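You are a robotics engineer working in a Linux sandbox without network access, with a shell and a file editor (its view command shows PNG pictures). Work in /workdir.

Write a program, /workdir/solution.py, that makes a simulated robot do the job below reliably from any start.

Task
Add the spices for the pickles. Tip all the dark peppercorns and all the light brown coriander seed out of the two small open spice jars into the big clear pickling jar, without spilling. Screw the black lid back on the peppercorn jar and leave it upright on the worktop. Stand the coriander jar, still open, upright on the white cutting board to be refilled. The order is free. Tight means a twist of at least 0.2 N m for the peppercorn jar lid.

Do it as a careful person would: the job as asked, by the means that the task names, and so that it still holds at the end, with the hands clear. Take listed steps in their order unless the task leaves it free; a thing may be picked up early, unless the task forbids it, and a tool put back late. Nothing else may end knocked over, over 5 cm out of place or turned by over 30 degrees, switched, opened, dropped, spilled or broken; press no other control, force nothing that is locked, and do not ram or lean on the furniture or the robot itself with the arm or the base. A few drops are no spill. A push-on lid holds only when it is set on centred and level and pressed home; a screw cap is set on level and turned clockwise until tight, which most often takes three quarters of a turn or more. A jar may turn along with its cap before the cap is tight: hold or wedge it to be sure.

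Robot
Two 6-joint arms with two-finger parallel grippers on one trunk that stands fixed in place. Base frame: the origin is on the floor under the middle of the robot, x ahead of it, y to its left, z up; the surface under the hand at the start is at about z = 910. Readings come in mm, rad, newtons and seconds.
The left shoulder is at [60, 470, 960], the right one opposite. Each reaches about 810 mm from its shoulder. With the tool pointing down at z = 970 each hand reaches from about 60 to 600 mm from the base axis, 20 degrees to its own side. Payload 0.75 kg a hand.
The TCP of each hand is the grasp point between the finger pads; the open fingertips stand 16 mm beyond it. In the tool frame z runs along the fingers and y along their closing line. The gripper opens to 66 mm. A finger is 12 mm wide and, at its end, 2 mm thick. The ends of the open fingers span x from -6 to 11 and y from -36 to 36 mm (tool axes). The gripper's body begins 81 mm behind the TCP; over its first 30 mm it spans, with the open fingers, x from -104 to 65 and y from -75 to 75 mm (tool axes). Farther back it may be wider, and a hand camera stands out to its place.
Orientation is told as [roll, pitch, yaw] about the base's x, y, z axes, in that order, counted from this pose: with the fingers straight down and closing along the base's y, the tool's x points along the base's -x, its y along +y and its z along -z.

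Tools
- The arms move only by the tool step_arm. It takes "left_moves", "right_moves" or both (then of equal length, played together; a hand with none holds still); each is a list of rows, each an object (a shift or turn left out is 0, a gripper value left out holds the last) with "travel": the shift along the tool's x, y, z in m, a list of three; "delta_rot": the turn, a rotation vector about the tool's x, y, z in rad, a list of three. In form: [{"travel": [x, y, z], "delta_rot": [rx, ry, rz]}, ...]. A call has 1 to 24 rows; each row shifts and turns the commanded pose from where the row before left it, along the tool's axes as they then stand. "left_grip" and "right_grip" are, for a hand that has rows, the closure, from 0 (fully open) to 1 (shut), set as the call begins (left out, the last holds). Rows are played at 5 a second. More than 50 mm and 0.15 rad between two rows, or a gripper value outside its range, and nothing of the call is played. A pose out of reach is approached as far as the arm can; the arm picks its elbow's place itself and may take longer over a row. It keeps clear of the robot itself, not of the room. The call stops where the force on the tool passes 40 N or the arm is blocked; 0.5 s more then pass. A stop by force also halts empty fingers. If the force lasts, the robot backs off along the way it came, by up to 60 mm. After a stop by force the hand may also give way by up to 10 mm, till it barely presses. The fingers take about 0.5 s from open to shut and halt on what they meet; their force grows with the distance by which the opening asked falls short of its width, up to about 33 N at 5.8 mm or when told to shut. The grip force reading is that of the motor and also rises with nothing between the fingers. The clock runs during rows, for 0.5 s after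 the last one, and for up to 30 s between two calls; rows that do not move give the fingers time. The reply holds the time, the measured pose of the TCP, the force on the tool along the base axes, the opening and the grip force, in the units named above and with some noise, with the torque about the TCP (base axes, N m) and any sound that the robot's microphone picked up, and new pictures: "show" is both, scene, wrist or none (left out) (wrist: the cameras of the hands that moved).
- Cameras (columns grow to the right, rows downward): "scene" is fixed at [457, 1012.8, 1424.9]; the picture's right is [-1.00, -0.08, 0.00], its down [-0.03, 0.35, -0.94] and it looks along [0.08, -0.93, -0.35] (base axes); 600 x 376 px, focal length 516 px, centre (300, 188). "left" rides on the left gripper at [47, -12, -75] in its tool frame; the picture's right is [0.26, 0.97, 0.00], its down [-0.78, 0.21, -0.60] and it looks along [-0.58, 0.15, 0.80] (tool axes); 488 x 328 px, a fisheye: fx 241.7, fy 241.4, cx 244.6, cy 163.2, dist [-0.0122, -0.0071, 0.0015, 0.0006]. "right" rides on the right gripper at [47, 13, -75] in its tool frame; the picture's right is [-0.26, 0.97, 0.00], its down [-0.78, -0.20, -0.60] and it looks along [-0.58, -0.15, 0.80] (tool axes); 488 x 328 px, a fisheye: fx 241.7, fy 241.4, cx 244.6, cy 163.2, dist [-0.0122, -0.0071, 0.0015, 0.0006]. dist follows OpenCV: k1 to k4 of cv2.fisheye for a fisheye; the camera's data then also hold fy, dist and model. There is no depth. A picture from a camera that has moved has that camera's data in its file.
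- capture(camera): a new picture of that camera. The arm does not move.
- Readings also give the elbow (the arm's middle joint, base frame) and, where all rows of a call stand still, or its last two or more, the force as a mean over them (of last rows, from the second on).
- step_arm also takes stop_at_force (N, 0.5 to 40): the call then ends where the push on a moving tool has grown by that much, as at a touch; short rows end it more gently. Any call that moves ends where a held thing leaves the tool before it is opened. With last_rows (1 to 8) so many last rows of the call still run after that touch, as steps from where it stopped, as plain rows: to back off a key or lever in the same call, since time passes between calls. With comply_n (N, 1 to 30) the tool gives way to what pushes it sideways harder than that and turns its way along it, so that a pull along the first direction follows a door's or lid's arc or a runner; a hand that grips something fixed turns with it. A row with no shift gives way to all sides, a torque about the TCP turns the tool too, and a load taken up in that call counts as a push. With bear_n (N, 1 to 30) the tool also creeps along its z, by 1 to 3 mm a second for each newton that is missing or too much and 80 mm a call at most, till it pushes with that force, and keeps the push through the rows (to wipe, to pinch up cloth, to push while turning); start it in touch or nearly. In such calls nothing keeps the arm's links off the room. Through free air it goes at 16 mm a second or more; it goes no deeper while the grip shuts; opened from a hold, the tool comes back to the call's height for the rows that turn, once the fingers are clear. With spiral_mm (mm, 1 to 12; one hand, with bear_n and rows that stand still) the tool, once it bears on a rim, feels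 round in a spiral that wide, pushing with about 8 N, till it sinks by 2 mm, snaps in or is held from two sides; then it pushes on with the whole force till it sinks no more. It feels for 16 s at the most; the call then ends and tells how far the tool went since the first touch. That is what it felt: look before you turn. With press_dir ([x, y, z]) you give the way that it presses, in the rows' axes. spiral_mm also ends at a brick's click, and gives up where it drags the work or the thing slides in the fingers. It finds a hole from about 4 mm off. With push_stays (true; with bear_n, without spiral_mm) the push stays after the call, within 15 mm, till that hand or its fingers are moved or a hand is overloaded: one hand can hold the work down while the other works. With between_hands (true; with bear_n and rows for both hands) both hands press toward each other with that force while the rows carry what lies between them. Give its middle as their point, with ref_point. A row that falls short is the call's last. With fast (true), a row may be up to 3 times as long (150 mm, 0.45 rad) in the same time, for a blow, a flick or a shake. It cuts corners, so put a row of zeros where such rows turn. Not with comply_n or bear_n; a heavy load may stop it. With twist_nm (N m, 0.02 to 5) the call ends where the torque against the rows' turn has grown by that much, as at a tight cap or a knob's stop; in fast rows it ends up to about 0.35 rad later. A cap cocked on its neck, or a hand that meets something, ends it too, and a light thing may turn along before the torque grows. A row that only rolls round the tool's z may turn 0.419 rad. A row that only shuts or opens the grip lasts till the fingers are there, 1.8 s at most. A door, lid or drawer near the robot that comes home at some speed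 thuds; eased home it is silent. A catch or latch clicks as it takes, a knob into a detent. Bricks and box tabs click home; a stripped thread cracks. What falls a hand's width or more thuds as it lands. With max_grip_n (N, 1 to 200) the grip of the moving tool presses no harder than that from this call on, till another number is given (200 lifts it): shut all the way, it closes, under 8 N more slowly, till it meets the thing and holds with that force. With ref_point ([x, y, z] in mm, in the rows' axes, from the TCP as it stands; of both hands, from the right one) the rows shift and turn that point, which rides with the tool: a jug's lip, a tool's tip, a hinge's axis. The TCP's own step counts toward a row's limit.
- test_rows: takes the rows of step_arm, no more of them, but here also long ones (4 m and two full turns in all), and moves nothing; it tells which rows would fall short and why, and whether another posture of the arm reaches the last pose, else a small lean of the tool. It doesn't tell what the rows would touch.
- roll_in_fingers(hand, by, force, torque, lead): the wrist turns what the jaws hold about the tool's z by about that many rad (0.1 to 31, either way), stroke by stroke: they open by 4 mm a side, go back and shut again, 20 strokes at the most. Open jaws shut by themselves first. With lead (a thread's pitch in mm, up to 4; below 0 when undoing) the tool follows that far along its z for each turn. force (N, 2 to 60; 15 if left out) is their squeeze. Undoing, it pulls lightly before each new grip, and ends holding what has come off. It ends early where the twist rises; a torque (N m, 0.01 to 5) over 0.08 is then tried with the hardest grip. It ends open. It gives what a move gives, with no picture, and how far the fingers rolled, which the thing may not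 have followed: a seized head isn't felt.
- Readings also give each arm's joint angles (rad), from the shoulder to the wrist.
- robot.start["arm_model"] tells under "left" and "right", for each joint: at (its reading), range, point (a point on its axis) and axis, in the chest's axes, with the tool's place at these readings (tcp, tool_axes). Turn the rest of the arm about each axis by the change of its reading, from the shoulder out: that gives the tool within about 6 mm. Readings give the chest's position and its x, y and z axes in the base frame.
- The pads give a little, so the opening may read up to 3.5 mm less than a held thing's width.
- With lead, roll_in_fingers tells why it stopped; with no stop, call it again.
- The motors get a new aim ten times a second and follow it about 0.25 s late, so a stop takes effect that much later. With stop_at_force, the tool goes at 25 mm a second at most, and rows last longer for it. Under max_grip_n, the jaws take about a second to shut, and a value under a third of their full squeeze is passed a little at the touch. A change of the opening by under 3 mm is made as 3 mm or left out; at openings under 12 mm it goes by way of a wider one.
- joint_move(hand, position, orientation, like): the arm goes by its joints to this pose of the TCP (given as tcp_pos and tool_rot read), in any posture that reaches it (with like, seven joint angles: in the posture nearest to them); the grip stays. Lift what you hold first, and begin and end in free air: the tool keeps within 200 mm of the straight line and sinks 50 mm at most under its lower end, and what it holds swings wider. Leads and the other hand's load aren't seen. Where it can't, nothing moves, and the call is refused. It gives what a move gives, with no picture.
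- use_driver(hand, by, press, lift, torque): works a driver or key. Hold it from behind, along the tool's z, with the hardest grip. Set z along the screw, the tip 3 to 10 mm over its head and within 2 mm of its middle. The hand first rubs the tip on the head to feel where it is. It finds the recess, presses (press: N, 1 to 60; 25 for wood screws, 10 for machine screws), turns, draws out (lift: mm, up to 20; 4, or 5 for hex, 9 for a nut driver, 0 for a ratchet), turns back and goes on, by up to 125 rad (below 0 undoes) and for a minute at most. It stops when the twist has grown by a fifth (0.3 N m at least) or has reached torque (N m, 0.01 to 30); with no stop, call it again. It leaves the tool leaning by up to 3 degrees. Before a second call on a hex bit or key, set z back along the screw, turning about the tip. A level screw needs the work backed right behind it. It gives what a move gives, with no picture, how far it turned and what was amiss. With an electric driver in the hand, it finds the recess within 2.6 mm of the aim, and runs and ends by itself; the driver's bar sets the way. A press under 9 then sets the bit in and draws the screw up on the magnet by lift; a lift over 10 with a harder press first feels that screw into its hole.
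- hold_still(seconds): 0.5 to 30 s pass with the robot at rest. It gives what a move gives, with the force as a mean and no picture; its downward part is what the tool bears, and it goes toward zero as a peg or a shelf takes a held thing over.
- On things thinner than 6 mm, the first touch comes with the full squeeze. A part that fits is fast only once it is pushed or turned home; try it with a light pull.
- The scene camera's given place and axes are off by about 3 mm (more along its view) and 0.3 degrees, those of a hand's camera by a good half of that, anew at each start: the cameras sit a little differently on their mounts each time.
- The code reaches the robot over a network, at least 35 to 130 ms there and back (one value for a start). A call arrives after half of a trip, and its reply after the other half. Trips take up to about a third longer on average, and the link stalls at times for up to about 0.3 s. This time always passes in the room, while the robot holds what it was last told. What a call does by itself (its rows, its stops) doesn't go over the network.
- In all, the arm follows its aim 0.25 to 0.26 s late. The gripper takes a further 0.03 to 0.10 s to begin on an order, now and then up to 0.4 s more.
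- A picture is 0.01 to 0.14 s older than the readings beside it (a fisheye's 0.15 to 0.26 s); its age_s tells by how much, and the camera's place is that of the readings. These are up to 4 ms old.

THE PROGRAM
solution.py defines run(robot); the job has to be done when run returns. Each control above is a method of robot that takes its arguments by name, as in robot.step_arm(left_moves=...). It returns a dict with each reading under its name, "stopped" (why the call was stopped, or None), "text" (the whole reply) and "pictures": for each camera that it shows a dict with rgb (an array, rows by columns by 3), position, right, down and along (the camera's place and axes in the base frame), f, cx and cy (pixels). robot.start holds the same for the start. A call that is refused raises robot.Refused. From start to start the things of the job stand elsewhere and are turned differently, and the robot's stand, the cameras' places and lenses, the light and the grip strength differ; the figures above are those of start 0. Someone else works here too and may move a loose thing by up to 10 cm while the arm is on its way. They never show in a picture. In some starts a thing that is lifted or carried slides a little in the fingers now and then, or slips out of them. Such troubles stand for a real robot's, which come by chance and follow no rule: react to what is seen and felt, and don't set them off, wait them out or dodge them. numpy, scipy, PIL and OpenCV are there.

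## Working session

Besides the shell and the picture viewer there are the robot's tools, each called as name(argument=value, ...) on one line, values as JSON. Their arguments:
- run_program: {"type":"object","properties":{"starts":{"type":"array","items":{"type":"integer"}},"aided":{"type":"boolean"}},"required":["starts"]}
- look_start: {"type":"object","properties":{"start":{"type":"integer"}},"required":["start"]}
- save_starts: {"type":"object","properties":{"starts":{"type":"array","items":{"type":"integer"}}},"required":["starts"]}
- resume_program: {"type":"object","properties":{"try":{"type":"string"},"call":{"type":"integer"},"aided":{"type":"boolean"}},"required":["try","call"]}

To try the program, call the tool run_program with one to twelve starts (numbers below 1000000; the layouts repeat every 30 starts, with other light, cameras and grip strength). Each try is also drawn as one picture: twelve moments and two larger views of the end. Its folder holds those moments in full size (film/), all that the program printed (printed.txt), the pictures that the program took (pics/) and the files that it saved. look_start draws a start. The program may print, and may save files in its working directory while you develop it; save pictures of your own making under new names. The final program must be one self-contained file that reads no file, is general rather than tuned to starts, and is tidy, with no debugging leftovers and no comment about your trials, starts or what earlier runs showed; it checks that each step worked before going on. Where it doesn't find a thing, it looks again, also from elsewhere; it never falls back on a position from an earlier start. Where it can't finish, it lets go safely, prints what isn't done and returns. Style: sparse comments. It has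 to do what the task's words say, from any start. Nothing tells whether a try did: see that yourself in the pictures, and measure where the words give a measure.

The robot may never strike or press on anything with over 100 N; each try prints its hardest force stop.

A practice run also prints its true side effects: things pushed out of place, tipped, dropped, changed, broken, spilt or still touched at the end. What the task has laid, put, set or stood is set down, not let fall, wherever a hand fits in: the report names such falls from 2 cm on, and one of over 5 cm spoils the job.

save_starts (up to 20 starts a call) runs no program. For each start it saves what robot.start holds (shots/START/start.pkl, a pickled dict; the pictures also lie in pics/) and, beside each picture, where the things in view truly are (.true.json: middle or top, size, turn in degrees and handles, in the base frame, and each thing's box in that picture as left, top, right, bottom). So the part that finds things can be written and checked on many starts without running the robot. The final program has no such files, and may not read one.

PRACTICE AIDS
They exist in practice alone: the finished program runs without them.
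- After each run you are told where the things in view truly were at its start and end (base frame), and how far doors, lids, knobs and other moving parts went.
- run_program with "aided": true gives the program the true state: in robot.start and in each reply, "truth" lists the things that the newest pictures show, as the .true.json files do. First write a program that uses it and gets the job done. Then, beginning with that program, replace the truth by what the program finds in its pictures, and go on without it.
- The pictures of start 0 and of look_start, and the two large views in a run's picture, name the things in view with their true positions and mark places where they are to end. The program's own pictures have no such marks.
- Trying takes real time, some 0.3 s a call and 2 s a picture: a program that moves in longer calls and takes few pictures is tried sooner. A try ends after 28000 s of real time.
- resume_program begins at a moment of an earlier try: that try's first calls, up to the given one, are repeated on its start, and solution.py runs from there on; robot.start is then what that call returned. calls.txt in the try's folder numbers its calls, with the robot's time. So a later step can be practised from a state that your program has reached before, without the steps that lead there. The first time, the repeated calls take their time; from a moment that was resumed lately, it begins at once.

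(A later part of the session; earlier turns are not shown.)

```bash
cd /workdir; ls; ls dev dev/src; wc -l dev/src/*; ls runs | tail -30
```

```text
__pycache__
dev
mont.py
pics
runs
shots
solution.py
start0
tab.py
dev:
build.sh
cal.pkl
capsum.py
d.sh
devwrap.py
e1.py
e2.py
e3.py
e4.py
e5.py
e6.py
e7.py
e_job_old.py
ed.py
exp1.py
exp10.py
exp2.py
exp3.py
exp4.py
exp5.py
exp6.py
exp7.py
exp8.py
exp9.py
f.txt
final_v1.py
holderviews.pkl
kin.py
l0.txt
l1.txt
lay.py
lib.py
mklie.py
mkpour.py
mkregrip.py
mkseat.py
mkseat2.py
mksv.py
mode_cap.py
mode_fall.py
mode_lie.py
mode_prop.py
mode_swap.py
n0.txt
n1.txt
o0.txt
o1.txt
p0.txt
p1.txt
r0.txt
r1.txt
r143.pkl
replay.py
room.pkl
sheet.py
show.py
slips.py
src
src_v1
src_v2
src_v3
src_v4
src_v5
src_v6
src_v7
sv.py
t1.py
t10.py
t100.py
t101.py
t102.py
t11.py
t12.py
t13.py
t14.py
t15.py
t16.py
t17.py
t18.py
t19.py
t2.py
t20.py
t21.py
t22.py
t23.py
t24.py
t25.py
t26.py
t27.py
t28.py
t29.py
t3.py
t30.py
t31.py
t32.py
t33.py
t34.py
t35.py
t36.py
t37.py
t38.py
t39.py
t4.py
t40.py
t41.py
t42.py
t43.py
t44.py
t45.py
t46.py
t47.py
t48.py
t49.py
t5.py
t50.py
t51.py
t52.py
t53.py
t54.py
t55.py
t56.py
t57.py
t58.py
t59.py
t6.py
t60.py
t61.py
t62.py
t63.py
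t64.py
t65.py
t66.py
t67.py
t68.py
t69.py
t7.py
t70.py
t71.py
t72.py
t73.py
t74.py
t75.py
t76.py
t77.py
t78.py
t79.py
t8.py
t80.py
t81.py
t82.py
t83.py
t84.py
t85.py
t86.py
t9.py
t90.py
t91.py
t92.py
t93.py
t94.py
t95.py
t96.py
t97.py
t98.py
t99.py
trace.py
v.pkl
vis0.py
yaw.py

dev/src:
a_geom.py
b_view.py
c_arm.py
d_scene.py
e_plan.py
f_job.py
  141 dev/src/a_geom.py
  224 dev/src/b_view.py
  177 dev/src/c_arm.py
  224 dev/src/d_scene.py
  217 dev/src/e_plan.py
  646 dev/src/f_job.py
 1629 total
033_start254
033_start256
033_start258
033_start259
033_start263
033_start268
034_start300
034_start301
034_start303
034_start305
034_start306
034_start310
034_start314
034_start316
034_start319
034_start323
034_start326
034_start328
036_start270
036_start271
036_start273
036_start274
036_start275
036_start277
036_start278
036_start282
036_start286
036_start293
036_start295
036_start298
```

```bash
cd /workdir; cat dev/src/d_scene.py
```

```text
# ---------------------------------------------------------------- the things

def ring(radius, height, count, middle=0, span=360, thickness=0.0):
    """A level circle or arc, in degrees from the viewer (at +x): points, tangents, sideways offsets."""
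    a = (middle + ((np.arange(count) + 0.5) / count - 0.5) * span) * DEG
    return np.c_[radius * np.cos(a), radius * np.sin(a), np.full(count, height), -np.sin(a), np.cos(a), 0 * a,
                 thickness / 2 * (-1) ** np.arange(count)]


def flanks(low, high, count):
    """The same for both sides of a silhouette, from one (radius, height) to another."""
    side = np.c_[np.linspace((0, *low), (0, *high), count),
                 np.tile(unit(np.subtract((0, *high), (0, *low))), (count, 1)), np.zeros(count)]
    return np.vstack([side, side * [1, -1, 1, 1, -1, 1, 1]])


def lattice(*spans):
    """All whole-numbered points within these spans of zero."""
    return np.array(list(itertools.product(*(range(-n, n + 1) for n in spans))), float)


class Look:
    """How a round thing shows: its edges, and tints as (marks on it, marks beside it, colour between them)."""

    def __init__(self, edges, *tints):
        self.edges, self.tints = np.vstack(edges), tints
        self.middle = self.edges[:, 2].mean()

    def score(self, views, feet, axes=UP, tinted=True):
        """How well the views agree with the thing having its foot and its axis at each of these."""
        feet, axes = np.broadcast_arrays(np.atleast_2d(feet), axes)
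        total, weight = np.zeros((2, len(feet)))
        for view in views:
            middles = feet + axes * self.middle
            eye = view.T[:3, 3] - middles
            far = np.linalg.norm(eye, axis=1)
            use = view.sample(view.gray, middles[:, None])[1][:, 0] & (far < 650)
            if not use.any():
                continue
            side = unit(np.cross(axes[use], eye[use]))
            frames = np.stack([np.cross(side, axes[use]), side, axes[use]], axis=1)
            foot = feet[use, None]
            tangents = self.edges[:, 3:6] @ frames
            points = foot + self.edges[:, :3] @ frames + self.edges[:, 6:] * unit(np.cross(tangents, eye[use, None]))
            dx, dy = unit(view.project(points + tangents) - view.project(points)).transpose(2, 0, 1)
            edge, seen = view.sample(view.edges(max(1, round(500 / np.median(far)) / 2)), points)
            agree = np.mean(seen * (edge[..., 0] * (dx * dx - dy * dy) + edge[..., 1] * 2 * dx * dy), axis=1)
            for *marks, colour in self.tints if tinted else ():
                (on, free_on), (off, free_off) = (view.sample(view.colour, foot + m[:, :3] @ frames) for m in marks)
                contrast = (on.mean(axis=1) - off.mean(axis=1)) @ colour
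                agree += np.minimum(contrast, 0.15) * (free_on.all(axis=1) & free_off.all(axis=1))
            near = np.minimum(1, (330 / far[use]) ** 2)
            total[use] += near * agree
            weight[use] += near * seen.mean(axis=1)
        return total / (weight + 0.15 * len(views))


class Thing:
    """A thing, with a sure score for it and its looks when standing and when fallen (empty, full).

    Its bulk is a list of drums: radius, height, and how much an overlap with that drum counts.
    """

    def __init__(self, name, bulk, sure, standing, *fallen):
        self.name, self.bulk, self.sure, self.standing, self.fallen = name, bulk, sure, standing, fallen
        self.radius, self.height = bulk[0][0], bulk[-1][1]
        self.foot, self.axis = None, UP
        self.full = self.unsure = self.lost = False

    def lies(self):
        return self.axis[2] < 0.5

    def look(self, axis):
        return self.fallen[self.full] if axis[2] < 0.5 else self.standing

    def middle(self):
        return self.foot + self.axis * self.look(self.axis).middle

    def drums(self):
        """Upright drums that cover it where it is: a point on the axis, the radius, the top and the weight."""
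        if self.lies():
            return [(point, 30, point[2] + self.radius, 1) for point in self.foot + np.outer((15, 45, 78), self.axis)]
        return [(self.foot, radius, self.foot[2] + height, weight) for radius, height, weight in self.bulk]


GREEN = np.array([-1.0, 2.0, -1.0])
BLACK = np.array([0.25, -0.95, 0.5])
SEATED = 85.5  # height of the lid's lower edge on the neck before it is turned
BODY = [ring(24, 43.5, 10), flanks((24, 47), (24, 61), 3), flanks((21.5, 8), (21.5, 20), 2)]
LABEL = [ring(24, 43.5, 16), ring(23, 66, 12), flanks((24, 46), (24, 63), 5)]
PAPER = lattice(0, 2, 1) * [0, 8, 5] + 54 * UP, flanks((33, 45), (33, 65), 3), (-0.3, 0, 0.45)
SEEDS = lattice(0, 1, 1) * 8 + 18 * UP, flanks((33, 8), (33, 30), 3), (-0.08, -0.06, -0.08)


def spice_jar(name, colour):
    neck = [ring(18.6, 77.7, 24, thickness=2.0), flanks((23, 66), (19.5, 73), 2)]
    tint = ring(18.6, 77.7, 8), flanks((32, 45), (30, 80), 3), colour
    return Thing(name, [(24, 93, 1)], 0.24, Look(neck + BODY, tint),
                 Look(neck + LABEL, tint, PAPER), Look(neck + LABEL, tint, PAPER, SEEDS))


def small_lid(name, colour):
    tint = ring(12, 15, 6), ring(30, 7, 8), colour
    return Thing(name, [(20, 15, 1)], 0.38, Look([ring(20, 14, 20), ring(20, 0, 8, 0, 180)], tint))


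def capped_jar():
    lid = [ring(20, 97.5, 28), ring(20, 83.5, 8, 0, 180), ring(18.6, 77.7, 6, 0, 120, thickness=2.0)]
    tint = ring(12, 98, 6), flanks((32, 70), (30, 95), 3), BLACK
    return Thing("capped jar", [(24, 99, 1)], 0.24, Look(lid + BODY, tint), Look(lid + LABEL, tint, PAPER))


def pickling_jar():
    edges = [ring(55.3, 186.5, 40, thickness=7), ring(50, 180, 8, 180, 125), ring(50, 155.5, 8, 180, 100)]
    tint = ring(55.3, 186.5, 16), ring(68, 190, 16), (-0.3, 0, 0.15)
    bulk = [(80, 150, 0.25), (59, 190, 1)]  # its body is square: only the corners reach the outer drum
    return Thing("pickling jar", bulk, 0.15, Look(edges, tint))


def outline(*arcs):
    """Marks just on the dark and just on the light side of arcs, each led by its dark side's sign."""
    return [np.vstack([ring(radius + side * dark, *rest)[:, :3] for dark, radius, *rest in arcs])
            for side in (0.75, -0.75)]


NECK_RING = outline((1, 17, 78, 40), (-1, 20, 78, 40))
LID_OUTLINE = outline((-1, 20, 14.5, 28, 180, 160), (-1, 20, 0, 20, 0, 120))
LID_TOP = outline((-1, 20, 14.5, 40, 180, 220))


def pinpoint(view, foot, marks, spans, pull=0.0):
    """The foot within these spans, in mm, at which an outline shows most sharply; and that sharpness."""
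    toward = unit((view.T[:3, 3] - foot) * [1, 1, 0])
    frame = np.array([toward, np.cross(UP, toward), UP])
    best = foot
    for shifts in lattice(*spans), 0.25 * lattice(*np.minimum(spans, 4)):
        feet = best + shifts @ frame
        dark, light = (view.sample(view.colour, feet[:, None] + side @ frame)[0][..., 0] for side in marks)
        scores = np.tanh((light - dark) / 0.35).mean(axis=1) - pull * np.sum((feet - foot) ** 2, axis=1)
        best = feet[np.argmax(scores)]
    return best, scores.max()


def greyness(view, foot):
    """How much less brown than the rest of the picture it is where a lid with this foot has its top."""
    cold = view.colour[..., 2] - view.colour[..., 0]
    top = view.sample(cold, foot + 14.5 * UP + 3.5 * lattice(3, 3, 0)[None])[0]
    return np.median(top) - np.median(cold[view.arm.window > 0])


def seeds_seen(arm, views):
    """The share of the held jar's bottom that is dark in all these views, whatever lies behind it."""
    points = np.vstack([ring(radius, height, radius * 2)[:, :3] for radius in (4, 10, 15) for height in (5, 10, 15)])
    dark = True
    for view in views:
        gray, seen = view.sample(blur(view.gray, 1.5), apply(arm.tool(view.angles) @ arm.held, points)[None])
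        dark = dark & seen & (gray < 0.45 * np.percentile(view.gray, 80))
    return dark.sum() / max(1, seen.sum())


BOARD_HEIGHT = 10.0
CLUTTER_HEIGHT = 75.0


def depth(mask):
    """How far each cell of the worktop grid lies inside the mask."""
    return ndimage.distance_transform_edt(mask) * WORKTOP.cell


def opened(mask, radius):
    return depth(depth(mask) <= radius) <= radius


def closed(mask, radius):
    return ~opened(~mask, radius)


def largest(mask):
    parts = ndimage.label(mask)[0]
    return mask & (parts == np.argmax(np.bincount(parts.ravel(), mask.ravel())))


def read_map(field, points):
    return ndimage.map_coordinates(field, np.moveaxis(WORKTOP.index(points), -1, 0), order=1, mode="nearest")


class Room:
    """Distance maps of the worktop, the white board and the clutter, from the colours seen on them."""

    def __init__(self, views, specks):
        cells = np.round(WORKTOP.index(specks)).astype(int)
        stone = np.zeros(WORKTOP.shape, bool)
        stone[tuple(cells[((cells >= 0) & (cells < WORKTOP.shape)).all(axis=1)].T)] = True
        layers = []
        for view in views:
            colour, seen = WORKTOP.flatten(view, view.colour, BOARD_HEIGHT)
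            if (seen & stone).sum() > 30:
                colour -= np.median(colour[seen & grown(stone, 5)], axis=0)
                layers.append(np.ma.array(colour, mask=np.dstack([~seen] * 3)))
        colour = blur(np.ma.median(np.ma.stack(layers), axis=0).filled(0), 1.5)
        bluish, bright = colour[..., 2] - colour[..., 0] > 0.2, colour.mean(axis=2)
        green = colour @ GREEN > 0.24
        white = bluish & (bright > 0.15) & (bright > ndimage.maximum_filter(bright, 7) - 0.06)

        slab = largest(opened(closed(bluish & (bright > 0.15) | green, 24), 100))
        room = depth(white) * slab
        if room.max() < 50:
            raise Trouble("no free part of a white board is seen")
        board = depth(~largest(room > 40)) <= 50
        clutter = opened(closed(bluish | green, 10) & ~board, 26) | green & slab

        top = np.zeros(WORKTOP.shape, np.uint8)
        solid = opened(closed(stone | slab, 40), 30).astype(np.uint8)
        cv2.fillConvexPoly(top, cv2.convexHull(cv2.findNonZero(solid)), 1)
        self.to_edge = depth(np.pad(top, 1))[1:-1, 1:-1]
        self.to_clutter = depth(~clutter)
        self.to_board = depth(~board)
        self.on_board = depth(board)

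    def support(self, points):
        """The points, set on the worktop or on the board."""
        return np.c_[points[:, :2], TOP + BOARD_HEIGHT * (read_map(self.to_board, points) == 0)]
```

```bash
cd /workdir; sed -n 1,330p dev/src/f_job.py
```

```text
# ---------------------------------------------------------------- the job

SURVEY = [  # x, y to the arm's side, z, azimuth inward, dip, roll
    (380, 340, 1210, -30, 80, 120), (260, 550, 1320, 0, 60, 100), (440, 250, 1260, 10, 50, 120),
    (360, 110, 1280, 40, 50, 120), (330, 250, 1320, -10, 50, 110), (220, 60, 1250, 60, 60, -110),
    (400, 210, 1250, 100, 50, -120), (350, 240, 1310, 80, 50, -120)]
TIGHT = 0.26  # N m beyond the twist of a freely turning lid
LYING = [  # flat, or propped on a lid
    unit(heading(azimuth * DEG) + rise * UP) for azimuth in range(0, 360, 20) for rise in (0, 0.24)]
PUT_ERROR = 6.0  # how far a thing may come to stand from where it was to be put


def around(foot, reach, cell=2.0):
    return Grid(foot[:2] - reach, foot[:2] + reach, cell)


class Job:
    def __init__(self, robot):
        self.robot = robot
        self.troubles = Trouble, robot.Refused, ValueError, LookupError, cv2.error
        self.arms = [Arm(robot, name) for name in ("left", "right")]
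        self.big = pickling_jar()
        self.lid = small_lid("black lid", BLACK)
        self.coriander = spice_jar("coriander jar", GREEN)
        self.pepper = spice_jar("peppercorn jar", (-0.1, -0.2, 0.05))
        self.capped = capped_jar()  # takes the place of the lid and the peppercorn jar once they are joined
        self.things = [self.big, self.lid, small_lid("green lid", 0.6 * GREEN), self.coriander, self.pepper]
        for thing in self.things:
            thing.lost = True
        self.things.append(self.capped)
        self.coriander.full = self.pepper.full = True
        self.plan = Planner(self.arms, self.things)
        self.surveys = 0
        self.undone = []

    # ---- seeing

    def survey(self):
        """Look the worktop over, each time from other places, and find what is lost."""
        views = []
        shift = 30 * heading(2.4 * self.surveys) * (self.surveys > 0)
        self.surveys += 1
        for arm in self.arms:
            self.park(arm)
        for arm in self.arms:
            views.append(arm.look())
            for x, y, z, azimuth, dip, roll in SURVEY:
                R = tool_frame(-arm.side * azimuth * DEG, dip * DEG, arm.side * roll * DEG)
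                arm.play(arm.rows(sweep(arm.goal, arm.solve(pose(R, shift + [x, arm.side * y, z])))))
                views.append(arm.look())
            arm.play(arm.rows(sweep(arm.goal, arm.chain.home)))
        if self.plan.room is None:
            self.plan.room = Room(views, calibrate(self.arms, views))
        jars = self.coriander, self.pepper
        may_be_swapped = all(jar.foot is None for jar in jars)
        for thing in self.things:
            if thing.lost:
                self.locate(thing, views, Grid((200, -680), (760, 560), 4.0), 0.55)
        if may_be_swapped and not any(jar.lost for jar in jars):
            feet = [jar.foot for jar in jars]
            look = self.coriander.standing
            green = look.score(views, feet) - look.score(views, feet, tinted=False)
            self.pepper.foot, self.coriander.foot = (feet[k] for k in np.argsort(green))

    def search(self, thing, views, grid, ignore=(), axes=(UP,)):
        """The score, foot and axis with which the thing fits best at a free place on the grid."""
        room = self.plan.room
        places = room.support(grid.points().reshape(-1, 3))
        free = read_map(room.to_edge, places) > 0
        lying = len(axes) > 1
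        if lying:
            free &= read_map(room.to_clutter, places) > 15
            ignore = [*ignore, *(other for other in self.things if other.height < thing.radius)]
        for other in self.things:
            if other is not thing and other not in ignore and self.rests(other):
                free &= np.linalg.norm((places - other.middle())[:, :2], axis=1) > 0.75 * (thing.radius + other.radius)
        places = places[free] if free.any() else places

        def best(places, axes):
            fits = []
            for axis, part in itertools.product(axes, np.array_split(places, 1 + len(places) // 8000)):
                look = thing.look(axis)
                offset = lying * (thing.radius * UP - look.middle * axis * [1, 1, 0])
                scores = look.score(views, part + offset, axis)
                fits.append((scores.max(), part[np.argmax(scores)], axis, offset))
            return max(fits, key=lambda fit: fit[0] - 0.15 * fit[2][2])

        _, place, axis, _ = best(places, axes)
        support = place[2]
        for shifts, turn in (1.5 * lattice(2, 2, 1), 6 * DEG), (0.4 * lattice(3, 3, 2), 2 * DEG):
            turns = lattice(2 * lying)[:, 0] * turn
            score, place, axis, offset = best(place + shifts, [about_z(a) @ axis for a in turns])
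        return score, np.r_[place[:2], support] + offset, axis

    def rests(self, thing):
        return thing.foot is not None and not (thing.lost or thing.unsure or self.carrier(thing))

    def join(self, foot):
        self.capped.foot = foot
        for thing in self.pepper, self.lid:
            thing.foot, thing.unsure, thing.lost = None, False, False

    def locate(self, thing, views, grid, share):
        """Search the grid for the thing, down to a share of its sure score.

        A jar may have fallen over; the lid may be on its jar or have come off it.
        """
        pepper, capped, lid = self.pepper, self.capped, self.lid
        if thing is lid and not pepper.full and self.rests(pepper) and not pepper.lies():
            near = around(pepper.foot, 12)
            score, foot, _ = self.search(capped, views, near, [pepper])
            if score > max(share * capped.sure, self.search(pepper, views, near)[0]):
                self.join(foot)
                return True
        either = thing is capped or thing is pepper and not pepper.full and (lid.unsure or lid.lost)
        forms = [pepper, capped] if either else [thing]
        score, foot, axis, form = max(((*self.search(form, views, grid, forms), form) for form in forms),
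                                      key=lambda fit: fit[0])
        if score < thing.sure and thing.fallen and thing.foot is not None:
            lying = self.search(thing, views, grid, axes=LYING)
            if lying[0] > max(score + 0.03, 1.45 * share * thing.sure):
                score, foot, axis, form = *lying, thing
        if score < share * form.sure:
            return False
        if form is capped:
            self.join(foot)
        elif thing is capped:
            capped.foot, capped.unsure, capped.lost = None, False, False
            lid.foot, lid.unsure = foot, True
        form.foot, form.axis, form.unsure, form.lost = foot, axis, False, False
        return True

    def sight(self, thing, view):
        """Whether the view shows the thing standing about at its last place; a small thing's place is updated."""
        if thing is self.big:
            here, anywhere = (self.search(thing, [view], around(thing.foot, reach))[0] for reach in (6, 110))
            return here > max(0.1, anywhere - 0.04)
        score, foot, _ = self.search(thing, [view], around(thing.foot, 12))
        if score > thing.sure:
            thing.foot = foot
        return score > thing.sure

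    def inspect(self, arm, thing, keep_free=()):
        """Look at the thing from above; unless it plainly stands in its place, look around it from several sides."""
        views, eyes, lay = [], [], thing.lies()
        for T in self.plan.viewpoints(arm, thing, np.vstack([self.plan.other(arm).bulk(), *keep_free])):
            if len(views) < 3 and all(np.linalg.norm(T[:3, 3] - eye) > 90 for eye in eyes):
                eyes.append(T[:3, 3])
                self.travel(arm, T)
                views.append(arm.look())
                if not (thing.unsure or lay) and self.sight(thing, views[-1]):
                    return
        if not views:
            thing.lost = True
            raise Trouble(f"the {arm.name} hand cannot get a view of the {thing.name}")
        if not self.locate(thing, views, around(thing.middle(), 140, 2.5), 1.1 - 0.13 * len(views)):
            thing.lost = True
            self.pepper.unsure |= thing is self.lid and self.rests(self.pepper)  # it may have fallen on the lid
            raise Trouble(f"the {thing.name} is not seen where it was")
        if thing.foot is None:
            raise Trouble("the lid is not where it was thought to be")
        if thing.lies() and not lay:
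            raise Trouble(f"the {thing.name} has fallen over")

    def look_around(self, arm, thing):
        """Make sure that the thing, and the spice jars that the hand has to pass there, have not been moved."""
        beside = self.plan.other(arm).bulk()
        near = [jar for jar in (self.pepper, self.coriander) if jar is not thing and self.rests(jar)
                and np.linalg.norm(jar.foot - thing.foot) < 250 and self.plan.viewpoints(arm, jar, beside)]
        for each in thing, *near:
            planned = each.middle()
            self.inspect(arm, each)
            if np.linalg.norm(each.middle() - planned) > 25:
                raise Trouble(f"the {each.name} has been moved")

    def glance(self, arm, thing, least=0.15):
        """The thing's foot as a close view shows it; None if it is not about at its place."""
        view = arm.look()
        ahead = unit((thing.middle() - view.T[:3, 3]) * [1, 1, 0])
        shifts = lattice(5, 10, 3) @ [2 * ahead, np.cross(UP, ahead), 0.8 * UP]
        scores = thing.look(thing.axis).score([view], thing.foot + shifts, thing.axis)
        best = np.argmax(scores - 0.004 * np.linalg.norm(shifts, axis=1))
        if scores[best] < least or np.linalg.norm(shifts[best]) > 11:
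            return None
        shift = shifts[best] * [1, 1, 0]
        if thing is self.lid:
            foot, sharpness = pinpoint(view, thing.foot + shift, LID_OUTLINE, (6, 6, 4))
            return foot if sharpness > 0.4 else None
        return thing.foot + (shift if thing.lies() else shift - ahead * (shift @ ahead))

    def refit(self, arm, view):
        """See how far the load has slid in the fingers."""
        thing, T = arm.load, arm.tool(view.angles)
        if thing is self.lid:
            foot, sharpness = pinpoint(view, (T @ arm.held)[:3, 3], LID_OUTLINE, (7, 1, 7), 0.012)
            if sharpness > 0.2:
                arm.held = pose(arm.held[:3, :3], apply(inv(T), foot) * [1, 0, 1])
            return
        slides, place = np.arange(-16, 13), T @ arm.held
        scores = thing.standing.score([view], apply(place, np.outer(slides, UP)), place[:3, 2], tinted=False)
        best = np.argmax(scores - 0.003 * np.abs(slides))
        if scores[best] > 0.1:
            arm.held = shifted(arm.held, slides[best] * arm.held[:3, 2])

    # ---- moving things

    def travel(self, arm, T):
        other = self.plan.other(arm)
        path = self.plan.route(arm, arm.solve(T))
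        if path is None and not other.load and not other.parked():
            aside = self.plan.route(other, other.chain.home)
            if aside is not None:
                other.play(other.rows(aside))
                path = self.plan.route(arm, arm.solve(T))
        if path is None:
            raise Trouble(f"the {arm.name} arm has no clear way")
        arm.play(arm.rows(path))

    def park(self, arm):
        if arm.parked():
            return
        if self.plan.room:
            self.travel(arm, arm.tool(arm.chain.home))
        else:
            arm.play(arm.rows(sweep(arm.goal, arm.chain.home)))

    def take(self, arm, thing, grips):
        """Grip the thing where it stands, looking again at each stage of the way there."""
        other = self.plan.other(arm)
        if not other.load:
            self.park(other)
        if arm.load:
            self.release(arm)
        for _ in range(4):
            self.look_around(arm, thing)
            margin, held, T = self.plan.best_grip(arm, thing.foot, grips, [thing], other.bulk(), thing.axis)
            if margin < (2 if other.load else TIGHTEST):
                raise Trouble(f"the {arm.name} hand has no room at the {thing.name}")
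            self.travel(arm, backed(T, APPROACH))
            arm.settle(2.5)
            foot = self.glance(arm, thing)
            thing.unsure = foot is None
            if thing.unsure:
                continue
            aim = shifted(T, (foot - thing.foot) * [1, 1, 0])
            arm.move(backed(aim, APPROACH - 15))
            arm.move(aim, 10)
            arm.settle()
            if not thing.lies():
                foot = self.glance(arm, thing, 0.09)
            if foot is not None:
                closer = shifted(T, (foot - thing.foot) * [1, 1, 0])
                if np.linalg.norm(closer - aim) > 2:
                    arm.move(closer)
                    arm.settle()
                if arm.shut(thing):
                    arm.load, arm.held = thing, pose(held[:3, :3], apply(inv(arm.tool()), foot) * [1, 0, 1])
                    thing.foot, thing.axis = self.resting_place(arm), UP
                    return
                arm.open()
            thing.unsure = True
            arm.move(backed(aim, APPROACH), 12)
        thing.lost = True
        raise Trouble(f"the {thing.name} could not be gripped")

    def pick(self, arm, thing, grips):
        self.take(arm, thing, grips)
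        arm.move(shifted(arm.tool(arm.goal), LIFT * UP), 12)

    def let_go(self, arm):
        arm.open()
        arm.move(backed(arm.tool(arm.goal), APPROACH), 12)

    def put(self, arm, foot):
        """Set the load down upright at this foot and see that it stands there."""
        thing = arm.load
        margin, T = self.plan.stance(arm, foot, arm.held, [thing], self.plan.other(arm).bulk())
        if margin < 0:
            raise Trouble(f"the {thing.name} cannot be set down there")
        place = T @ arm.held
        try:
            self.travel(arm, shifted(T, LIFT * UP))
            self.refit(arm, arm.look())
            T = place @ inv(arm.held)
            arm.move(shifted(T, 10 * UP), 12)
            arm.settle()
            arm.move(shifted(T, (1 if thing is self.lid else -4) * UP), 4)
        except Trouble:
            if arm.holds():
                self.plan.blocked.append(foot)
            raise
        thing.foot = foot
        self.let_go(arm)
        if self.glance(arm, thing) is None:
            self.inspect(arm, thing)

    def carrier(self, thing):
        return next((arm for arm in self.arms if arm.load is thing), None)

    def put_where(self, arm, spots, *ratings):
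        beside = self.plan.other(arm).bulk()
        foot, margin = choose(spots, lambda foot: self.plan.stance(arm, foot, arm.held, [arm.load], beside)[0],
                              *ratings)
        if margin < ENOUGH / 2:
            raise Trouble(f"there is no good place for the {arm.load.name}")
        self.put(arm, foot)

    def bring(self, thing, grips, rating, near, first):
        """Unless the thing's place has a fair rating, move it to such a place, close to `near`."""
        arm = self.carrier(thing)
        if not arm:
            if rating(thing.foot) >= ENOUGH:
                return
            arm = max((first, self.plan.other(first)),
                      key=lambda arm: min(ENOUGH, self.plan.best_grip(arm, thing.foot, grips, [thing])[0]))
            self.pick(arm, thing, grips)
        self.put_where(arm, self.plan.spots(thing, near), rating)

    def fetch(self, arm, jar):
        """Get the jar into this hand; the other hand passes it over the worktop if it is out of reach."""
        if arm.load is not jar:
            self.bring(jar, MOVING_GRIPS, lambda foot: self.plan.best_grip(arm, foot, POURING_GRIPS, [jar])[0],
                       at((300, 0), 0), self.plan.other(arm))
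            self.pick(arm, jar, POURING_GRIPS)

    def stand_up(self, jar):
        arm = max(self.arms,
                  key=lambda arm: self.plan.best_grip(arm, jar.foot, RAISING_GRIPS, [jar], axis=jar.axis)[0])
```

```bash
cd /workdir; sed -n 330,650p dev/src/f_job.py
```

```text
                  key=lambda arm: self.plan.best_grip(arm, jar.foot, RAISING_GRIPS, [jar], axis=jar.axis)[0])
        self.pick(arm, jar, RAISING_GRIPS)
        self.put_where(arm, self.plan.spots(jar, jar.foot))

    # ---- the steps

    def empty(self, jar):
        arm = max(self.arms, key=lambda arm: 100 * min(ENOUGH, self.plan.pouring(arm, POURING_GRIPS[1], self.big)[0])
                  - 0.1 * arm.distance(jar.foot))
        self.fetch(arm, jar)
        self.pour(arm, self.plan.other(arm))

    def pour(self, arm, watcher):
        """Tip the load out while the other hand's camera watches the pickling jar."""
        def poses(first, last, step):
            angles = np.linspace(first, last, 1 + math.ceil(abs(last - first) / step))
            return [tipped(arm.held, mouth, azimuth, way * angle) for angle in angles]

        def roll(first, last, step):
            arm.follow(poses(first, last, step)[1:])

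        for _ in range(4):
            mouth = self.big.foot
            margin, azimuth, way = self.plan.pouring(arm, arm.held, self.big)
            if margin < 0:
                raise Trouble(f"the {arm.name} hand cannot reach the pickling jar")
            swept = [arm.bulk(arm.solve(T)) for T in poses(0, FULL_ROLL, 35)]
            if not self.plan.viewpoints(watcher, self.big, np.vstack([arm.bulk(), *swept])):
                self.travel(arm, backed(tipped(arm.held, mouth, azimuth, 0), 100))
            self.inspect(watcher, self.big, swept)
            if np.linalg.norm(self.big.foot - mouth) > 10:
                continue
            self.travel(arm, tipped(arm.held, mouth, azimuth, 0))
            roll(0, LOOK_ROLL, 7)
            arm.settle(3)
            self.refit(arm, arm.look())
            if self.sight(self.big, watcher.look()):
                break
            roll(LOOK_ROLL, 0, 7)
            self.big.unsure = True
        else:
            raise Trouble("the pickling jar's mouth is not seen under the lip")
        try:
            roll(LOOK_ROLL, 72, 4)
            arm.settle(3)
            roll(72, 120, 2.5)
            roll(120, FULL_ROLL, 2.5)
            for _ in range(2):
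                roll(FULL_ROLL, FULL_ROLL - 16, 8)
                roll(FULL_ROLL - 16, FULL_ROLL, 8)
            arm.play([{}] * 4)
        except Trouble:
            if arm.holds():
                misses = [np.linalg.norm(difference(T, arm.tool())[3:]) for T in poses(0, FULL_ROLL, 1)]
                roll(np.argmin(misses), 0, 7)
            raise
        self.refit(arm, arm.look())
        views = []
        for first, last in (FULL_ROLL, LOOK_ROLL), (LOOK_ROLL, 0):
            roll(first, last, 8)
            views.append(arm.look())
        if seeds_seen(arm, views) > 0.2:
            raise Trouble(f"the {arm.load.name} is not empty yet")
        arm.load.full = False
        self.park(watcher)

    def stand_on_board(self):
        jar, spots = self.coriander, self.plan.board_spots()
        arm = min(self.arms, key=lambda arm: arm.distance(spots[0]))
        self.fetch(arm, jar)
        self.put_where(arm, spots)
        if read_map(self.plan.room.on_board, jar.foot[None])[0] < 35:
            raise Trouble("the coriander jar does not stand well within the board")

    def site(self, turner, ignore, *ratings):
        """A place where both hands can work on the peppercorn jar, and its margin."""
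        return choose(self.plan.spots(self.pepper, at((280, 100 * turner.side), 0), ignore),
                      lambda foot: self.plan.capping(turner, foot, [self.pepper, self.lid], PUT_ERROR), *ratings)

    def arrange(self, turner):
        """Stand the peppercorn jar where both hands can work on it, and the lid where it can be gripped level."""
        jar, lid, plan = self.pepper, self.lid, self.plan
        holder, both = plan.other(turner), [jar, lid]
        nearer = min(self.arms, key=lambda arm: arm.distance(lid.foot))

        def capping(foot):
            return plan.capping(turner, foot, both, PUT_ERROR)

        def leaves_lid(foot):
            return plan.best_grip(nearer, lid.foot, LID_GRIPS, both, stack(jar, pose(np.eye(3), foot)))[0]

        site, margin = self.site(turner, [], leaves_lid)
        if margin < 1.5 * ENOUGH:
            site, margin = self.site(turner, [lid])
            if margin < ENOUGH / 2:
                raise Trouble("there is no place where both hands can work on the peppercorn jar")
            self.bring(jar, MOVING_GRIPS, leaves_lid, site + [0, 150 * turner.side, 0], turner)
        elif self.carrier(jar):
            self.bring(jar, MOVING_GRIPS, lambda foot: min(capping(foot), leaves_lid(foot)), site, turner)
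        if nearer is holder:
            self.bring(lid, LID_GRIPS, lambda foot: plan.best_grip(turner, foot, LID_GRIPS, [lid])[0], site, holder)
        if plan.capping(turner, jar.foot, both) >= ENOUGH:
            site = jar.foot
        hold = holder.solve(plan.stance(holder, site, HOLDING_GRIP, both)[1])
        beside = np.vstack([holder.balls(hold), stack(jar, pose(np.eye(3), site))])
        self.bring(lid, LID_GRIPS, lambda foot: plan.stance(turner, foot, TURNING_GRIP, [lid], beside)[0],
                   lid.foot, turner)
        if plan.capping(turner, jar.foot, [jar]) < ENOUGH:
            self.bring(jar, MOVING_GRIPS, lambda foot: plan.capping(turner, foot, [jar], PUT_ERROR), site, turner)

    def cap(self):
        """One hand holds the jar on the worktop; the other sets the lid on, unless it lies there, and turns it."""
        plan = self.plan
        if self.capped.foot is None:
            jar = self.pepper
            turner = max(self.arms, key=lambda arm: 100 * min(ENOUGH, self.site(arm, [self.lid])[1])
                         - 0.1 * arm.distance(self.lid.foot))
            self.arrange(turner)
        else:
            jar = self.capped
            turner = max(self.arms, key=lambda arm: plan.capping(arm, jar.foot, [jar]))
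            self.bring(jar, MOVING_GRIPS, lambda foot: plan.capping(turner, foot, [jar]), jar.foot, turner)
        holder = plan.other(turner)
        self.take(holder, jar, [HOLDING_GRIP])
        holder.move(shifted(holder.tool(holder.goal), -2 * UP))
        headings = plan.stroke(turner, jar.foot, [jar, self.lid], holder.balls(holder.goal, holder.width), -2)
        if len(headings) < 5:
            raise Trouble("the hand has no room to turn the lid")
        if jar is self.pepper:
            self.pick(turner, self.lid, [TURNING_GRIP])
            self.seat(turner, holder, headings[0])
        self.screw(turner, holder, headings)
        self.park(turner)
        self.let_go(holder)
        self.inspect(holder, self.capped)

    def seat(self, turner, holder, azimuth):
        """Set the lid level on the neck: by sight, and by feel if it comes to rest on the rim."""
        jar = self.pepper

        def over(height, aside=1.5):  # seen from one side, the lid seems that much farther off than it is
            return pose(about_z(azimuth), jar.foot + height * UP + aside * heading(azimuth)) @ inv(turner.held)

        def lid_place():
            holder.note(turner.reply)
            return (turner.tool() @ turner.held)[:3, 3] - jar.foot - (self.resting_place(holder) - stood)

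        self.travel(turner, over(140, 22))
        turner.settle(2)
        view = turner.look()
        self.refit(turner, view)
        holder.note(turner.reply)
        stood = self.resting_place(holder)
        jar.foot, sharpness = pinpoint(view, stood, NECK_RING, (12, 12, 0))
        if sharpness < 0.2:
            raise Trouble("the jar's neck is not seen under the lid")
        turner.move(over(125))
        turner.move(over(104), 8)
        turner.settle(0.7)
        turner.move(over(SEATED - 1), 2)
        sunk = max(SEATED + 4, lid_place()[2] - 5)
        for width, doubtful in (3, SEATED + 2), (5, sunk):
            if lid_place()[2] > doubtful:
                turner.feel([{}] * 4, bear_n=6, spiral_mm=width)
                turner.forget_aim()
        if lid_place()[2] > sunk or np.linalg.norm(lid_place()[:2]) > 8 or not turner.holds():
            before = lid_place()[2]
            turner.move(shifted(turner.tool(), LIFT * UP), 8)
            if lid_place()[2] > before + 0.4 * LIFT:  # else the thread has caught it after all
                raise Trouble("the lid does not go onto the neck")
        self.join(jar.foot)
        turner.load, holder.load = None, self.capped

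    def screw(self, turner, holder, headings):
        """Turn the lid stroke by stroke until it has resisted twice running, with the hand at different headings."""
        jar, twists, resisted = self.capped, [], None

        def on_lid(azimuth, height):
            return pose(about_z(azimuth), jar.foot + height * UP) @ inv(turner.held)

        def free_twist():
            return np.clip(np.median(twists), 0.05, 0.15)

        def regrip(azimuth):
            turner.held = TURNING_GRIP
            self.swing(turner, on_lid(azimuth, SEATED + 20))
            view = turner.look()
            lid, sharpness = pinpoint(view, jar.foot + (SEATED - 1.5) * UP, LID_TOP, (14, 14, 0))
            if sharpness < 0.2 or greyness(view, lid) < 0.03:
                raise Trouble("the lid is not seen on the jar")
            jar.foot = np.r_[lid[:2], jar.foot[2]]
            turner.move(on_lid(azimuth, SEATED + 12))
            turner.move(on_lid(azimuth, SEATED - 1), 6)
            turner.settle(1.2)
            if not turner.shut(self.lid):
                raise Trouble("the lid could not be gripped on the jar")

        def stroke(azimuth, last):
            """Turn in steps that shrink as the twist grows; the heading at which the lid is tight, or None."""
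            step, tight = 0.04, 0
            while azimuth - step > last:
                azimuth -= step
                turner.feel(turner.rows([turner.solve(on_lid(azimuth, SEATED - 4))]))
                holder.note(turner.reply)
                if turner.reply["stopped"] or not (turner.holds() and holder.holds()):
                    raise Trouble(turner.reply["stopped"] or "a hand has lost its grip while the lid was turned")
                twists.append(turner.reply[turner.name + "_ft_torque"][2])
                twist = twists[-1] - free_twist()
                tight += twist > TIGHT
                if tight == 3:
                    break
                step = 0.04 if twist > TIGHT / 2 else 0.14
            return azimuth if tight > 1 else None

        for count in range(14):
            first = headings[len(headings) // 2 if resisted is not None and headings[0] - resisted < 0.5 else 0]
            last = headings[-1] if count else max(headings[-1], first - 90 * DEG)  # a grip across squares the lid
            if turner.width > OPEN - 3:
                regrip(first)
            before, resisted = resisted, stroke(first, last)
            jar.foot = np.r_[(turner.tool() @ turner.held)[:2, 3], jar.foot[2]]
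            turner.open()
            turner.move(shifted(turner.tool(), 24 * UP), 8)
            if before is not None and resisted is not None:
                print(f"The lid holds a twist of {twists[-1] - free_twist():.2f} N m.")
                return
        raise Trouble("the lid does not become tight")

    def swing(self, arm, T):
        """Go to the pose by the joints if the hand is about there already, else by a planned way."""
        if np.linalg.norm(T[:3, 3] - arm.tool()[:3, 3]) < 20:
            arm.play(arm.rows(sweep(arm.goal, arm.solve(T))))
        else:
            self.travel(arm, T)

    # ---- when something goes wrong

    def resting_place(self, arm):
        """Where the load would stand if it went straight down."""
        return self.plan.room.support((arm.tool() @ arm.held)[None, :3, 3])[0]

    def clearance(self, arm):
        """How high the hand carries its load, if it has one."""
        return (arm.tool() @ arm.held)[2, 3] - self.resting_place(arm)[2] if arm.load and arm.holds() else 0.0

    def release(self, arm):
        """Free the hand; a thing that it still carries is put back where it came from."""
        arm.forget_aim()
        thing = arm.load
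        if thing and thing is not self.lid and arm.squeeze > 8 and 28 < arm.width < 40:  # caught by its neck
            arm.held = pose(arm.held[:3, :3], -84 * arm.held[:3, 2])
            arm.gripped = arm.width
        if self.clearance(arm) > 20:
            self.put_where(arm, self.plan.spots(thing, thing.foot))
            return
        if self.clearance(arm) > 2:
            arm.move(shifted(arm.tool(), -self.clearance(arm) * UP), 4)
        if thing:
            thing.foot, thing.unsure, arm.load = self.resting_place(arm), True, None
        if arm.width < OPEN - 3 or self.plan.gaps(arm.bulk()[None])[0] < ENOUGH:
            self.let_go(arm)

    def clear_hands(self):
        if self.plan.room is None:
            return
        for arm in self.arms:
            arm.note(self.robot.hold_still(seconds=0.5))
        for arm in sorted(self.arms, key=lambda arm: (self.clearance(arm) > 20, -arm.tool()[2, 3])):
            for action in self.release, self.park:
                try:
                    action(arm)
                except self.troubles as trouble:
                    print("Trouble:", trouble)

    def recover(self, things):
        """Find what has been dropped, moved or lost, and stand it up if it lies."""
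        for thing in things:
            if thing.unsure and not thing.lost:
                self.inspect(min(self.arms, key=lambda arm: arm.distance(thing.foot)), thing)
        if any(thing.lost for thing in things):
            self.survey()
        for thing in things:
            if thing.lost:
                raise Trouble(f"the {thing.name} is not found")
            if thing.lies():
                if thing.full:
                    self.undone.append(f"keep all seed in the {thing.name}, which fell over")
                self.stand_up(thing)

    def attempt(self, step, needs):
        for count in range(10):
            for thing in needs:
                thing.lost |= count == 5 and thing.foot is not None
            try:
                self.recover(needs)
                step()
                return True
            except self.troubles as trouble:
                print("Trouble:", trouble)
                self.clear_hands()
        return False

    def do(self):
        for steps in (
                [("tip the coriander in", lambda: self.empty(self.coriander), [self.coriander, self.big]),
                 ("stand the coriander jar on the board", self.stand_on_board, [self.coriander])],
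                [("tip the peppercorns in", lambda: self.empty(self.pepper), [self.pepper, self.big]),
                 ("screw the lid on the peppercorn jar", self.cap, [self.capped, self.pepper, self.lid])]):
            while steps and self.attempt(*steps[0][1:]):
                steps.pop(0)
            self.undone += [name for name, _, _ in steps]
        self.clear_hands()
        print("Not done: " + "; ".join(dict.fromkeys(self.undone)) + "." if self.undone else "All done.")


def run(robot):
    Job(robot).do()
```

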